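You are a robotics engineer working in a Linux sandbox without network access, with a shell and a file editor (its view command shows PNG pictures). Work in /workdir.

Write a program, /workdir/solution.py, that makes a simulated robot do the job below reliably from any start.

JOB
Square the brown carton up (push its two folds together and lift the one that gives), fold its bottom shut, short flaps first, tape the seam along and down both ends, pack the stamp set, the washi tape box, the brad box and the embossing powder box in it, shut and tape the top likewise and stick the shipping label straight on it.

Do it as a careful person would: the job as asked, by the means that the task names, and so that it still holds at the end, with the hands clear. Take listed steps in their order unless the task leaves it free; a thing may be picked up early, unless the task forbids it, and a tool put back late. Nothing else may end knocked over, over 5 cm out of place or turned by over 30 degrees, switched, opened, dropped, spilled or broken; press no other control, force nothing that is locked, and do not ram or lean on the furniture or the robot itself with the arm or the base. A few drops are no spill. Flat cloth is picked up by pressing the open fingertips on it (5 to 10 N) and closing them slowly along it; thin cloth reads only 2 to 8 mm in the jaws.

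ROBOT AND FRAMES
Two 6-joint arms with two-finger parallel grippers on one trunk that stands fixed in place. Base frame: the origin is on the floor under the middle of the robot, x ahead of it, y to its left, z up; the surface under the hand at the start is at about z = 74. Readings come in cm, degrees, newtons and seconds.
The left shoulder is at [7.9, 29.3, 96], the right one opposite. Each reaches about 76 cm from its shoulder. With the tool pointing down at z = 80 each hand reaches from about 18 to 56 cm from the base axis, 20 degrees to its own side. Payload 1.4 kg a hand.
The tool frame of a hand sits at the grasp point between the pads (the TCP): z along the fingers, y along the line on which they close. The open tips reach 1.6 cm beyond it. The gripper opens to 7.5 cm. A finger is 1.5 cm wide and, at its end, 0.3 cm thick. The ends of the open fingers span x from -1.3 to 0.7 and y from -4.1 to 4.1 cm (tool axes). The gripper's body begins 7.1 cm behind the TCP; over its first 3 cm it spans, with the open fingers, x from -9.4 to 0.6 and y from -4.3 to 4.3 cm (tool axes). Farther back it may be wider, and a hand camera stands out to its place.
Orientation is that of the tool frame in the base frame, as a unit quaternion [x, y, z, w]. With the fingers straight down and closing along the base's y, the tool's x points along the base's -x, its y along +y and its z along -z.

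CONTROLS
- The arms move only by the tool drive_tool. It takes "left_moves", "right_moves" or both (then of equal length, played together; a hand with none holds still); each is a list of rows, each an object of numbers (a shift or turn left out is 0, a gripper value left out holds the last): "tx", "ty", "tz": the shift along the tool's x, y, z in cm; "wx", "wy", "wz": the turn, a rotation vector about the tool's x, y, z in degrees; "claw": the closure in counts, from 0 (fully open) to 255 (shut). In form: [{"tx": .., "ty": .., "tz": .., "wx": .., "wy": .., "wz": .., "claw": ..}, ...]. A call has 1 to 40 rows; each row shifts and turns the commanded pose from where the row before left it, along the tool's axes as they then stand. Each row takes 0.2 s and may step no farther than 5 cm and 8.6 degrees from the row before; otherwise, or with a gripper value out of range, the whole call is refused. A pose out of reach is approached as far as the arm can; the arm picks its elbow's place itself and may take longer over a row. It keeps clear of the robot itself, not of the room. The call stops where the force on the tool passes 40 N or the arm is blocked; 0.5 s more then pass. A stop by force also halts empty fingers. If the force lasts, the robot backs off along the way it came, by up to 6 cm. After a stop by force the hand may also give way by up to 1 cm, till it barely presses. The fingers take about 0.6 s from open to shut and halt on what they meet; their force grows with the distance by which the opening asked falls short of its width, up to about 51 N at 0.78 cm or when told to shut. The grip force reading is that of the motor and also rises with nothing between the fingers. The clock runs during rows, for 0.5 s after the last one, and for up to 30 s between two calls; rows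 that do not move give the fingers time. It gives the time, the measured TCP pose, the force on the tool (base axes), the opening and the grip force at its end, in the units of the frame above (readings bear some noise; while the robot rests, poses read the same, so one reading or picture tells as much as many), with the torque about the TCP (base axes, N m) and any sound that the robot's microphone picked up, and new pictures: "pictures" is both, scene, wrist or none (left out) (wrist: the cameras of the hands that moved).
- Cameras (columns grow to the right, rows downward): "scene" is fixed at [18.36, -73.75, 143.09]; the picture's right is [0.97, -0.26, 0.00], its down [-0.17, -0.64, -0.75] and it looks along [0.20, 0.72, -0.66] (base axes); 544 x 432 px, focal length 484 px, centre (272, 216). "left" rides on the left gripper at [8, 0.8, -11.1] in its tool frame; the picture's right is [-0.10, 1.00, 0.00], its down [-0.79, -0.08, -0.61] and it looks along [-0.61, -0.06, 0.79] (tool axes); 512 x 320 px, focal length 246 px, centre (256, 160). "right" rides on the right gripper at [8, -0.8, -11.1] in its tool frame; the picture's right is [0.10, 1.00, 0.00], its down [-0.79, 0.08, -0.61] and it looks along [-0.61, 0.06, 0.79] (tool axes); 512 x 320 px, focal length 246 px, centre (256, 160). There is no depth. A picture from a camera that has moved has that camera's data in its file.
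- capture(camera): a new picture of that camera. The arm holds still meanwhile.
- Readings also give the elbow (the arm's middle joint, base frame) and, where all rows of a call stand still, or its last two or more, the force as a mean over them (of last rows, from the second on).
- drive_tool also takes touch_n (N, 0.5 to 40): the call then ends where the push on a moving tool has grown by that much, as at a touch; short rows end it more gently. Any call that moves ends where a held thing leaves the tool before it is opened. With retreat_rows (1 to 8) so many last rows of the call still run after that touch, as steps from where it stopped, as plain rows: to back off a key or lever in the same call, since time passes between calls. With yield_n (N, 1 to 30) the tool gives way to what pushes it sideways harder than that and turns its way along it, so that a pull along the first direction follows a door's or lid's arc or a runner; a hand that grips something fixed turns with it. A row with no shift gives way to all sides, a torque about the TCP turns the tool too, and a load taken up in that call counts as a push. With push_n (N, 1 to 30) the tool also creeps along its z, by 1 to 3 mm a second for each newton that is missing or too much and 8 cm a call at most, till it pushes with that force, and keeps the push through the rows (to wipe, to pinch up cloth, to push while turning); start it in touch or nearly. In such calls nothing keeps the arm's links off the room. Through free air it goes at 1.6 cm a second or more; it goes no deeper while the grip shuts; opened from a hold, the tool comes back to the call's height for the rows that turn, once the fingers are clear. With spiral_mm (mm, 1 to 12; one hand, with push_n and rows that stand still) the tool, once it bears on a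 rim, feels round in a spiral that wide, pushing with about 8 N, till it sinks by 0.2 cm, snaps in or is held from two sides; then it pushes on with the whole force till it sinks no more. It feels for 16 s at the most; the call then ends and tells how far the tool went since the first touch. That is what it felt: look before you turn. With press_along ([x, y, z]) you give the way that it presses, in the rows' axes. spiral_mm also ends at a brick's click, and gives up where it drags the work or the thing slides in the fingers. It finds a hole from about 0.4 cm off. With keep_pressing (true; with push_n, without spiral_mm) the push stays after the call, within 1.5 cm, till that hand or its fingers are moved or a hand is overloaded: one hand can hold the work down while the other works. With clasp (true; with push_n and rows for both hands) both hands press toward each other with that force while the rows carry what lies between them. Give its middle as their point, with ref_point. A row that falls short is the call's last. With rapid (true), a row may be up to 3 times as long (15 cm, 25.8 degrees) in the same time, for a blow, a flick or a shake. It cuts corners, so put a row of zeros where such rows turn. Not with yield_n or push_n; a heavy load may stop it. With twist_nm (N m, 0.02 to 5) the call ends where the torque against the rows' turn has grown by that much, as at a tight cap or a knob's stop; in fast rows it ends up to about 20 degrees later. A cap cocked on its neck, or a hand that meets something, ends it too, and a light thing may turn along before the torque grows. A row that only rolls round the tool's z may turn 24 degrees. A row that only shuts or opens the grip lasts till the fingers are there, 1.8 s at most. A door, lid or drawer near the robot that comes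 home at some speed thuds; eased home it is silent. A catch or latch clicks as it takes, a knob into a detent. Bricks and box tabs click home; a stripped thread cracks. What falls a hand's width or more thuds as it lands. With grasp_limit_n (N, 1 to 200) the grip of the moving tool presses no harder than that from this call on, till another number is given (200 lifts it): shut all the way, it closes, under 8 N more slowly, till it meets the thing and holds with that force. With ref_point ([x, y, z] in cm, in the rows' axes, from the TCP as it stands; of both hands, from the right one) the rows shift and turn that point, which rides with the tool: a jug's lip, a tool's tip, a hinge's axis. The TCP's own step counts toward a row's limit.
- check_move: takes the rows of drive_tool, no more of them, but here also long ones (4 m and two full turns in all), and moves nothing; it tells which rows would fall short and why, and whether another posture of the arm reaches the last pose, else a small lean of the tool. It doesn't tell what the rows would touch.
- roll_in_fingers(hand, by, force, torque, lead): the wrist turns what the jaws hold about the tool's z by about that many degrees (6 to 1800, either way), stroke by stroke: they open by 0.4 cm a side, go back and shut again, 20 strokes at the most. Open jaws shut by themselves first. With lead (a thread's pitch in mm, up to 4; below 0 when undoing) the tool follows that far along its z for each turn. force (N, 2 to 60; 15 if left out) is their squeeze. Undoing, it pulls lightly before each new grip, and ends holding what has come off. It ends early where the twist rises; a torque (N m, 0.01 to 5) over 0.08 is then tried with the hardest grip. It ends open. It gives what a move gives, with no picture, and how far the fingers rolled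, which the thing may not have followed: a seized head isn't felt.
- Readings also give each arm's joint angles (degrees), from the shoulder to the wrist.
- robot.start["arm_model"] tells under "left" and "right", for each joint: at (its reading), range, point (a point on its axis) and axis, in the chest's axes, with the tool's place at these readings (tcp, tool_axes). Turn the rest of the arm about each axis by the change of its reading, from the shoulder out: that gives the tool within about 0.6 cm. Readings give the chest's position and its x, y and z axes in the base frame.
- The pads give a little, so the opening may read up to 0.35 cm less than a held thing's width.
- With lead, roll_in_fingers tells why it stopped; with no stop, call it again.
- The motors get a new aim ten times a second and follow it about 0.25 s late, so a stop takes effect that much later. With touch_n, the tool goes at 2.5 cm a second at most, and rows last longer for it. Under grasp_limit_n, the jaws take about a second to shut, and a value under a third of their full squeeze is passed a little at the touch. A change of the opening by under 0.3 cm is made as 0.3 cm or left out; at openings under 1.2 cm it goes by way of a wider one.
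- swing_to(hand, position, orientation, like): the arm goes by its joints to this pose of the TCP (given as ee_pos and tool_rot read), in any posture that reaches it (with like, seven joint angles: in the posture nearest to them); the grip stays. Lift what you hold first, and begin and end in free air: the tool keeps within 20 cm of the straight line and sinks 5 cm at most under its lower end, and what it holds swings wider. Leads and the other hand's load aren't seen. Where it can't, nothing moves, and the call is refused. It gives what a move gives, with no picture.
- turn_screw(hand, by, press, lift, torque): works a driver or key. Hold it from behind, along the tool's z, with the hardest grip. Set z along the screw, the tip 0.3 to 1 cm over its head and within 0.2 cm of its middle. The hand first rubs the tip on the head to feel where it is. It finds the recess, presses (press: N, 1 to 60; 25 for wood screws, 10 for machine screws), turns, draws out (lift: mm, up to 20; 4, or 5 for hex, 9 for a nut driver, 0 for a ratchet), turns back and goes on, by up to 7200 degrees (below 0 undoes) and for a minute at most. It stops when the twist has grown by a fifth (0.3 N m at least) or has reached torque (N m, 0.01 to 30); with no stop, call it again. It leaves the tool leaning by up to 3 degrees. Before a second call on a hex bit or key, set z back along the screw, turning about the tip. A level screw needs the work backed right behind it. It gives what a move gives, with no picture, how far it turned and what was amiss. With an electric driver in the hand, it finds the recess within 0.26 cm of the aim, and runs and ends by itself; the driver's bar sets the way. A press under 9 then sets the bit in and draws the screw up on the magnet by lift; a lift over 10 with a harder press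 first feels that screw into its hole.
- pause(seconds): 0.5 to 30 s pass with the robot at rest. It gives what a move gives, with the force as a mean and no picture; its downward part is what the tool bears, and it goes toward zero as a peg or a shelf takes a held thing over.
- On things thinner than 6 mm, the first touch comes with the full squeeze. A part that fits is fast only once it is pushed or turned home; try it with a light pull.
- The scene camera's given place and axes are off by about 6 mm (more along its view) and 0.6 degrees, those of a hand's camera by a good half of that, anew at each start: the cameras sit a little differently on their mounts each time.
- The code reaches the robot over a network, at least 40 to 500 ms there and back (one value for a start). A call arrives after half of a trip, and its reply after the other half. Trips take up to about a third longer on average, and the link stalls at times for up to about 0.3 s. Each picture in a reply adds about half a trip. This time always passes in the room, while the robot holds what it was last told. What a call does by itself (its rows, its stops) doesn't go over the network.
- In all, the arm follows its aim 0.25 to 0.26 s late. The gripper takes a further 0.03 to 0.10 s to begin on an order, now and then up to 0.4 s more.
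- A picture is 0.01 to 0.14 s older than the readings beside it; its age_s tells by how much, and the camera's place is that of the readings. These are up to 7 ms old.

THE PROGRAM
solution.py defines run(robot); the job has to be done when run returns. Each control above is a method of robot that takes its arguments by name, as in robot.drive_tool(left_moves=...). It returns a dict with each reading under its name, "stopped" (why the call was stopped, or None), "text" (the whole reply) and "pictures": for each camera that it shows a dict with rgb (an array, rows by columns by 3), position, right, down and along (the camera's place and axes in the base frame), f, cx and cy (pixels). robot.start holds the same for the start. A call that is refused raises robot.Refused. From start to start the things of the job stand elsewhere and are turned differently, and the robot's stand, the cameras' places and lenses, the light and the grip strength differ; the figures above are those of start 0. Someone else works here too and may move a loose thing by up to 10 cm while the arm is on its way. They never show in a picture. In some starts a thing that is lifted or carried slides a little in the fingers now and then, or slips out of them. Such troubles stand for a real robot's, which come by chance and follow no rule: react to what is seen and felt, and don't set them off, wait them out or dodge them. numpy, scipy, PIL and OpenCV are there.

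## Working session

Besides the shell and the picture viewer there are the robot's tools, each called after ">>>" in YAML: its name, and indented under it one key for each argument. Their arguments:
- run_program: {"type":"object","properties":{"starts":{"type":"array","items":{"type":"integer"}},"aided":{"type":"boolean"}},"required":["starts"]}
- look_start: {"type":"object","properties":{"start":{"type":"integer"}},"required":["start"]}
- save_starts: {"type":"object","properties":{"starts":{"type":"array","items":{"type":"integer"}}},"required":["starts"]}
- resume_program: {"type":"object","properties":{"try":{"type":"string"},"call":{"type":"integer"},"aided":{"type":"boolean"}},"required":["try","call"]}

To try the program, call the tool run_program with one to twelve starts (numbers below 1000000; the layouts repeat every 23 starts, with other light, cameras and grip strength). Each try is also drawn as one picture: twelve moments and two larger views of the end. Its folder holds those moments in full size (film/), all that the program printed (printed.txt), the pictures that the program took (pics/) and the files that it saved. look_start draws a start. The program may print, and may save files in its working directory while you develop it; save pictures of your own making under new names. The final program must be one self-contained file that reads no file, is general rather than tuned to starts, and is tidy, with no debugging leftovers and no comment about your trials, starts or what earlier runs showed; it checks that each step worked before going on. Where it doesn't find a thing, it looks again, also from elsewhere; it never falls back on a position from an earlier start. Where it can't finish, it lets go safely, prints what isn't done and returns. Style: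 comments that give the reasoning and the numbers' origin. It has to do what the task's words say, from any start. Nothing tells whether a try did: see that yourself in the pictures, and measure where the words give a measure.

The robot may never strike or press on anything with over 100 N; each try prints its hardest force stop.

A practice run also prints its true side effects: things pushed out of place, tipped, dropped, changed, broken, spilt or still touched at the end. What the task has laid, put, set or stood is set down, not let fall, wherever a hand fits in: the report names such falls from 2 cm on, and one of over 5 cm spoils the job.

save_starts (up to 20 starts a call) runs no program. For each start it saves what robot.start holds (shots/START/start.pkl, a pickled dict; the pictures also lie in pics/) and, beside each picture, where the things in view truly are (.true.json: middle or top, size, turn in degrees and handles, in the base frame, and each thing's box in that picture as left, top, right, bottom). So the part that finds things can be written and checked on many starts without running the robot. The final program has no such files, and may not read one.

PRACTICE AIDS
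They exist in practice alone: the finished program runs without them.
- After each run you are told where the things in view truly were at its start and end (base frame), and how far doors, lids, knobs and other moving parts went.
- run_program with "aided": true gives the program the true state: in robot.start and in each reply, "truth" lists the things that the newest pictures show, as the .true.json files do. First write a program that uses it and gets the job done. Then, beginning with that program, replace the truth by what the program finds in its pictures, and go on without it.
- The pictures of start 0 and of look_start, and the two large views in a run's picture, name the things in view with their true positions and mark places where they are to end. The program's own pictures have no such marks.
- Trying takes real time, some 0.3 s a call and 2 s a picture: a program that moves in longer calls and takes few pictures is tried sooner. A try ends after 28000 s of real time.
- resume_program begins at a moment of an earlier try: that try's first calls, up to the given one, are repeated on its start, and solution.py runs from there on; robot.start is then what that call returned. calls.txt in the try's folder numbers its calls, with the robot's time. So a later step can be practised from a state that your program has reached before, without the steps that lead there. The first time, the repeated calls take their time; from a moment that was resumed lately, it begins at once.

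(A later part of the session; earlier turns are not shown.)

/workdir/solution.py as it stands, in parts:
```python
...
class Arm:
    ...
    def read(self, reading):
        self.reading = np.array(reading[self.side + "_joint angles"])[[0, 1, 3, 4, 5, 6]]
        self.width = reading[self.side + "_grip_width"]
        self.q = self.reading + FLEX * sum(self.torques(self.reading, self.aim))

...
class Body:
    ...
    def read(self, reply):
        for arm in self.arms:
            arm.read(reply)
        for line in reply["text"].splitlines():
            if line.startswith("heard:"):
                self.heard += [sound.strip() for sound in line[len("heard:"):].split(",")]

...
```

```bash
cd /workdir && cp -r src bak/src_134 && grep -B4 "Trying again" runs/134_start51/log.txt | cut -c1-220; echo ----; grep -B4 "Trying again" runs/134_start54/log.txt | cut -c1-220; wc -l src/*.py
```

```text
#302 pair left 9.1 5.3 C(37.5,-16.1,21.6 s90) [1.3 0.3 -0.8] 
#303 pair left 12.9 5.3 C(37.5,-16.1,21.6 s90) [1.1 0.3 -0.9] 
#304 pair left 22.3 5.2 C(37.4,-16.1,21.6 s90) [0.6 0.3 -1.0] 
#305 pair left 42.1 5.5 C(37.5,-16.1,21.6 s90) [-0.2 0.4 -1.0] 
Trying again: a fingertip slid off its flap
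----
#285 pair left 112.7 5.4 C(39.7,-20.4,31.5 s90) [-0.1 1.1 -2.2] 
#285 pair right 110.9 4.1 C(39.7,-20.4,31.5 s90) [-1.2 -0.5 -1.6] 
#292 watch C(44.1,-16.6,50.3 s90) 0.35 [15.0 93.0 15.0 99.0] true(45.5,-16.4,85.9,50.8) s87 b:95/99/13/40 t:0/-0/0/1
#292 flaps [42.0 93.0 15.0 99.0] true(45.5,-16.4,85.9,50.8) s87 b:95/99/13/40 t:0/-0/0/1
Trying again: a long flap has not been folded
   176 src/a_kin.py
   142 src/arm0.py
   389 src/b_arm.py
   141 src/c_things.py
   302 src/d_see.py
    85 src/dev.py
   422 src/e_bench.py
   524 src/f_carton.py
   357 src/g_tape.py
   380 src/h_pack.py
   114 src/i_job.py
   119 src/kin.py
  3151 total
```

```bash
cd /workdir && awk '/MARK up/,/MARK shut1/' runs/134_start54/log.txt | cut -c1-170 | tail -60 | head -45; echo; awk '/MARK up/,/MARK shut1/' runs/134_start51/log.txt | cut -c1-170 | grep -n "Trying" 
```

```text
#230 pair left 99.6 4.7 C(40.1,-20.5,25.9 s90) [-0.1 0.4 -0.9] true(41.5,-20.1,85.9,28.7) s87 b:102/90/-2/-2 t:0/-0/0/1
#231 pair right 89.3 4.3 C(40.1,-20.5,25.9 s90) [-0.2 -0.8 -0.1] true(41.5,-20.1,85.9,28.7) s87 b:102/90/-2/-2 t:0/-0/0/1
#232 pair left 99.6 4.7 C(40.1,-20.5,25.9 s90) [-0.1 0.4 -0.9] true(41.5,-20.1,85.9,28.7) s87 b:102/90/-2/-2 t:0/-0/0/1
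#233 pair right 89.3 4.3 C(40.1,-20.5,25.9 s90) [-0.2 -0.8 -0.1] true(41.5,-20.1,85.9,28.7) s87 b:102/90/-2/-2 t:0/-0/0/1
#240 watch C(40.2,-20.2,28.9 s90) 0.35 [-3.0 54.0 3.0 54.0] true(41.5,-20.1,85.9,28.5) s87 b:56/49/-2/-2 t:0/-0/0/1
#240 flaps [-3.0 57.0 3.0 48.0] true(41.5,-20.1,85.9,28.5) s87 b:56/49/-2/-2 t:0/-0/0/1
#244 check C(40.2,-20.7,27.3 s90) 0.3 1.0 
#248 shorts [-0.0 0.3 0.2] [-0.3 -0.7 -0.1] true(41.5,-19.9,85.9,28.9) s88 b:157/160/-2/-2 t:0/-0/0/1
#256 watch C(40.0,-20.2,31.5 s90) 0.31 [-3.0 88.0 3.0 88.0] true(41.0,-19.6,85.9,31.0) s90 b:96/100/-1/-1 t:0/-0/0/1
#256 flaps [-6.0 93.0 3.0 99.0] true(41.0,-19.6,85.9,31.0) s90 b:96/100/-1/-1 t:0/-0/0/1
#256 ways ([-52.0 -15.7 -50.0] [17.4 -32.9 68.3]) 0 1.7 
#261 check C(40.0,-20.2,31.7 s90) 0.45 1.0 
#264 pair right 11.5 5.7 C(40.0,-20.2,31.5 s90) [0.2 -0.1 -0.3] 
#265 pair right 21.2 5.6 C(39.9,-20.2,31.5 s90) [-0.4 0.1 -0.2] 
#266 pair right 29.5 5.6 C(40.0,-20.2,31.5 s90) [-0.5 0.1 -0.1] 
#267 pair right 35.8 5.5 C(40.0,-20.2,31.5 s90) [-0.7 0.2 -0.0] 
#269 pair left -1.2 5.3 C(40.0,-20.2,31.5 s90) [-0.1 -0.1 -0.6] 
#270 pair left 8.2 5.4 C(40.0,-20.2,31.5 s90) [0.4 0.1 -0.9] 
#271 pair left 10.0 5.4 C(40.0,-20.2,31.5 s90) [1.3 -0.0 -0.7] 
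#272 pair left 11.0 5.4 C(40.0,-20.2,31.5 s90) [1.3 -0.0 -0.6] 
#273 pair left 17.0 5.4 C(40.0,-20.2,31.5 s90) [0.9 -0.0 -0.8] 
#274 pair left 25.6 5.3 C(40.0,-20.2,31.5 s90) [0.8 -0.1 -0.8] 
#275 pair left 41.5 5.5 C(40.0,-20.2,31.5 s90) [0.1 0.0 -0.8] 
#276 pair left 71.3 6.5 C(40.1,-20.2,31.5 s90) [-1.3 0.6 -1.4] 
#278 pair right 46.9 6.2 C(40.1,-20.2,31.5 s90) [0.7 -0.5 -0.3] 
#279 pair right 68.6 5.9 C(39.7,-20.4,31.5 s90) [0.4 -0.5 -0.7] 
#281 pair left 98.5 5.6 C(39.7,-20.4,31.5 s90) [-0.0 0.8 -2.3] 
#285 flat true(44.6,-16.6,86.0,57.1) s87 b:95/99/13/72 t:0/-0/0/4
#285 pair left 112.7 5.4 C(39.7,-20.4,31.5 s90) [-0.1 1.1 -2.2] 
#285 pair right 110.9 4.1 C(39.7,-20.4,31.5 s90) [-1.2 -0.5 -1.6] 
#285 pair left 112.7 5.4 C(39.7,-20.4,31.5 s90) [-0.1 1.1 -2.2] 
#285 pair right 110.9 4.1 C(39.7,-20.4,31.5 s90) [-1.2 -0.5 -1.6] 
#292 watch C(44.1,-16.6,50.3 s90) 0.35 [15.0 93.0 15.0 99.0] true(45.5,-16.4,85.9,50.8) s87 b:95/99/13/40 t:0/-0/0/1
#292 flaps [42.0 93.0 15.0 99.0] true(45.5,-16.4,85.9,50.8) s87 b:95/99/13/40 t:0/-0/0/1
Trying again: a long flap has not been folded
#299 watch C(44.3,-16.3,50.4 s90) 0.4 [42.0 93.0 15.0 99.0] true(45.5,-16.4,85.9,50.8) s87 b:95/99/13/40 t:0/-0/0/1
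#299 flaps [39.0 93.0 12.0 99.0] true(45.5,-16.4,85.9,50.8) s87 b:95/99/13/40 t:0/-0/0/1
#299 bring -4.2 None -inf 
#299 nudge (left -129.6 ([-7.3 6.6 -1.0] 6) (70 40 0) C(41.8,-19.3,32.2 s90)) 2.4 
#304 check C(44.5,-16.8,49.3 s90) 0.4 0.99 
#311 watch C(41.6,-19.3,38.1 s90) 0.33 [39.0 93.0 12.0 99.0] true(42.9,-19.5,85.9,38.0) s87 b:95/99/13/40 t:0/-0/0/1
#311 ways ([-40.0 0.0 0.0] [17.4 -32.9 68.3]) 3 0.88 
#315 check C(41.7,-19.7,38.3 s90) 0.33 0.99 
#320 pair right 25.3 5.6 C(41.6,-19.3,38.1 s90) [-0.2 0.1 -0.2] 
#321 pair right 34.4 5.5 C(41.6,-19.3,38.1 s90) [-0.4 0.1 -0.0] 

65:Trying again: a fingertip slid off its flap
```

```bash
cd /workdir && cat src/i_job.py && sed -n 1,60p tools/final.py
```

```text
# --------------------------------------------------------------------- the job


class Job(PackWork):
    def rate_flaps(self, carton):
        rating = self.rate_deep(carton)
        for plan in [self.plan_shorts] * int(carton.flaps[0, 1::2].min() < 35) + [self.plan_longs]:
            rating = min(rating, plan(carton)[1]) if rating > 0 else rating
        return rating

    def measure_flaps(self):
        """The angles of the upper flaps: the long ones, and the short ones unless those hide them."""
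        views, flaps = self.know_carton(), self.carton.flaps[0]
        for k in (0, 2, 1, 3):
            if k % 2 == 0 or flaps[::2].max() < 30:
                flaps[k] = flap_angle(self.carton, views, k)
        self.note("flaps", flaps)
        return flaps[::2], flaps[1::2]

    def shut_shorts(self, deepest):
        """Unless the short flaps rest at 83 degrees or more, the long ones jam on them."""
        self.bring(self.rate_flaps, (15, 25, 5), V(41, -14))
        if self.measure_flaps()[1].min() < 35:
            for past in (4, 7, 10):  # from 9 degrees off square on, a fingertip slides along its flap and the tube gives way
                if self.carton.is_tube() and self.carton.shear < 86.5:
                    with contextlib.suppress(NoRoom):
                        self.carry(self.carton.skewed(self.carton.shear), past=past)
                    self.bring(self.rate_flaps, (15, 25, 5), V(41, -14))
            self.fold_pair(self.plan_shorts(self.carton))
            if self.measure_flaps()[1].min() < 30:
                raise Trouble("a short flap has not been folded")
        for force in (4, 6, 8):  # a flap that catches on a box's corner has to shove it aside
            self.bring(self.rate_deep, (15, 25, 5), V(41, -14), -0.3)
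            self.bend_shorts(deepest, force)
            shorts = self.measure_flaps()[1]
            if shorts.min() > 85:
                break
        if shorts.min() < 72:
            raise Trouble("a short flap springs back too far")

    def shut(self, deepest):
        """Fold the upper end's flaps, the short ones first."""
        longs = self.measure_flaps()[0]
        if longs.min() > 40:
            return
        if longs.max() < 30:
            self.shut_shorts(deepest)
        self.bring(lambda carton: self.plan_longs(carton)[1], (15, 25, 5), V(41, -14), 0)
        self.fold_pair(self.plan_longs(self.carton))
        if self.measure_flaps()[0].min() < 30:
            raise Trouble("a long flap has not been folded")

    def turn_over(self):
        """Name the other end the one in hand; upend() then brings it up."""
        self.carton.R = self.carton.R @ Ry(180)
        self.carton.flaps = self.carton.flaps[::-1, [2, 1, 0, 3]]

    def open_wide(self):
        self.bring(lambda carton: min(self.rate_packing(carton), self.plan_shorts(carton, 40)[1]), (15, 5, 25), V(40, -20))
        self.spread_shorts()
        if self.measure_flaps()[1].max() > -12:
            raise Trouble("the short flaps do not stay spread")

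    def retry(self, step, times=10):
        """Run a step, which begins by seeing how things stand, again if it goes wrong."""
        last = None
        for attempt in range(times):
            try:
                if last:
                    self.recover()
                if isinstance(last, NoRoom):
                    self.make_room()
                return step()
            except Exception as trouble:
                if attempt == times - 1:
                    raise
                print("Trying again:", trouble)
                last = trouble

    def steps(self):
        # At the top the short flaps cannot be bent as deep: the boxes lie under them.
        return [("find the things", self.survey),
                ("lay the tape gun ready", self.stage_gun),
                ("square the carton", self.square_up),
                ("stand it bottom up", self.upend),
                ("fold the bottom shut", functools.partial(self.shut, 155)),
                ("tape the bottom", self.tape),
                ("take the top in hand", self.turn_over),
                ("stand it top up", self.upend),
                ("spread the top flaps", self.open_wide),
                *[("pack the " + name, functools.partial(self.pack, self.things[name])) for name in GOODS],
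                ("slide the boxes together", self.close_up),
                ("fold the top shut", functools.partial(self.shut, 142)),
                ("tape the top", self.tape),
                ("put the tape gun back", self.restore_gun),
                ("stick the label on", self.stick_label),
                ("draw the hands back", self.recover)]


def run(robot):
    job = Job(robot)
    steps = job.steps()
    for k, (_, step) in enumerate(steps):
        try:
            job.retry(step)
        except Exception as error:  # whatever it was, nothing may be left hanging in a hand
            print("Giving up:", error)
            print("Not done:", "; ".join(name for name, _ in steps[k:-1]))
            with contextlib.suppress(Trouble, robot.Refused):
                job.retry(job.recover, 3)
            return
    print("The carton is packed, taped and labelled.")
# final.py : builds the final-form solution.py (no notes, no dev code)
import ast,glob,sys
s=''.join(open(f).read() for f in sorted(glob.glob('/workdir/src/[a-z]_*.py')))
lines=s.split('\n'); kill=set()
for n in ast.walk(ast.parse(s)):
    if isinstance(n,ast.Expr) and isinstance(n.value,ast.Call) and isinstance(n.value.func,ast.Attribute) and n.value.func.attr=='note':
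        kill|=set(range(n.lineno-1,n.end_lineno))
    if isinstance(n,ast.FunctionDef) and n.name=='note':
        kill|=set(range(n.lineno-1,n.end_lineno+1))
out='\n'.join(l for k,l in enumerate(lines) if k not in kill)
tree=ast.parse(out); assert '.note(' not in out
# unused locals and names
for f in ast.walk(tree):
    if isinstance(f,ast.FunctionDef):
        st={n.id for n in ast.walk(f) if isinstance(n,ast.Name) and isinstance(n.ctx,ast.Store)}|{a.arg for a in f.args.args}
        ld={n.id for n in ast.walk(f) if isinstance(n,ast.Name) and isinstance(n.ctx,ast.Load)}
        u=st-ld-{'_','self'}
        if u: print('unused in',f.name,u)
used={n.id for n in ast.walk(tree) if isinstance(n,ast.Name) and isinstance(n.ctx,ast.Load)}|{n.attr for n in ast.walk(tree) if isinstance(n,ast.Attribute) and isinstance(n.ctx,ast.Load)}
defs={n.name for n in ast.walk(tree) if isinstance(n,(ast.FunctionDef,ast.ClassDef))}|{n.id for t in tree.body if isinstance(t,ast.Assign) for n in ast.walk(t) if isinstance(n,ast.Name) and isinstance(n.ctx,ast.Store)}|{n.attr for n in ast.walk(tree) if isinstance(n,ast.Attribute) and isinstance(n.ctx,ast.Store)}
print('never used:',defs-used-{'run','__init__'})
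print('lines',out.count('\n'),'longest',sorted((len(l),k+1) for k,l in enumerate(out.split('\n')))[-8:], 'over120', sum(len(l)>120 for l in out.split('\n')), 'over130', sum(len(l)>130 for l in out.split('\n')))
open('/workdir/solution.py','w').write(out)
```

```bash
cd /workdir && python tools/final.py && cp solution.py bak/final_135.py && python -c "import ast;ast.parse(open('solution.py').read())"
```

```text
never used: set()
lines 2764 longest [(133, 1574), (134, 1800), (134, 2317), (135, 1639), (135, 2318), (135, 2428), (137, 2418), (138, 1863)] over120 54 over130 11
```

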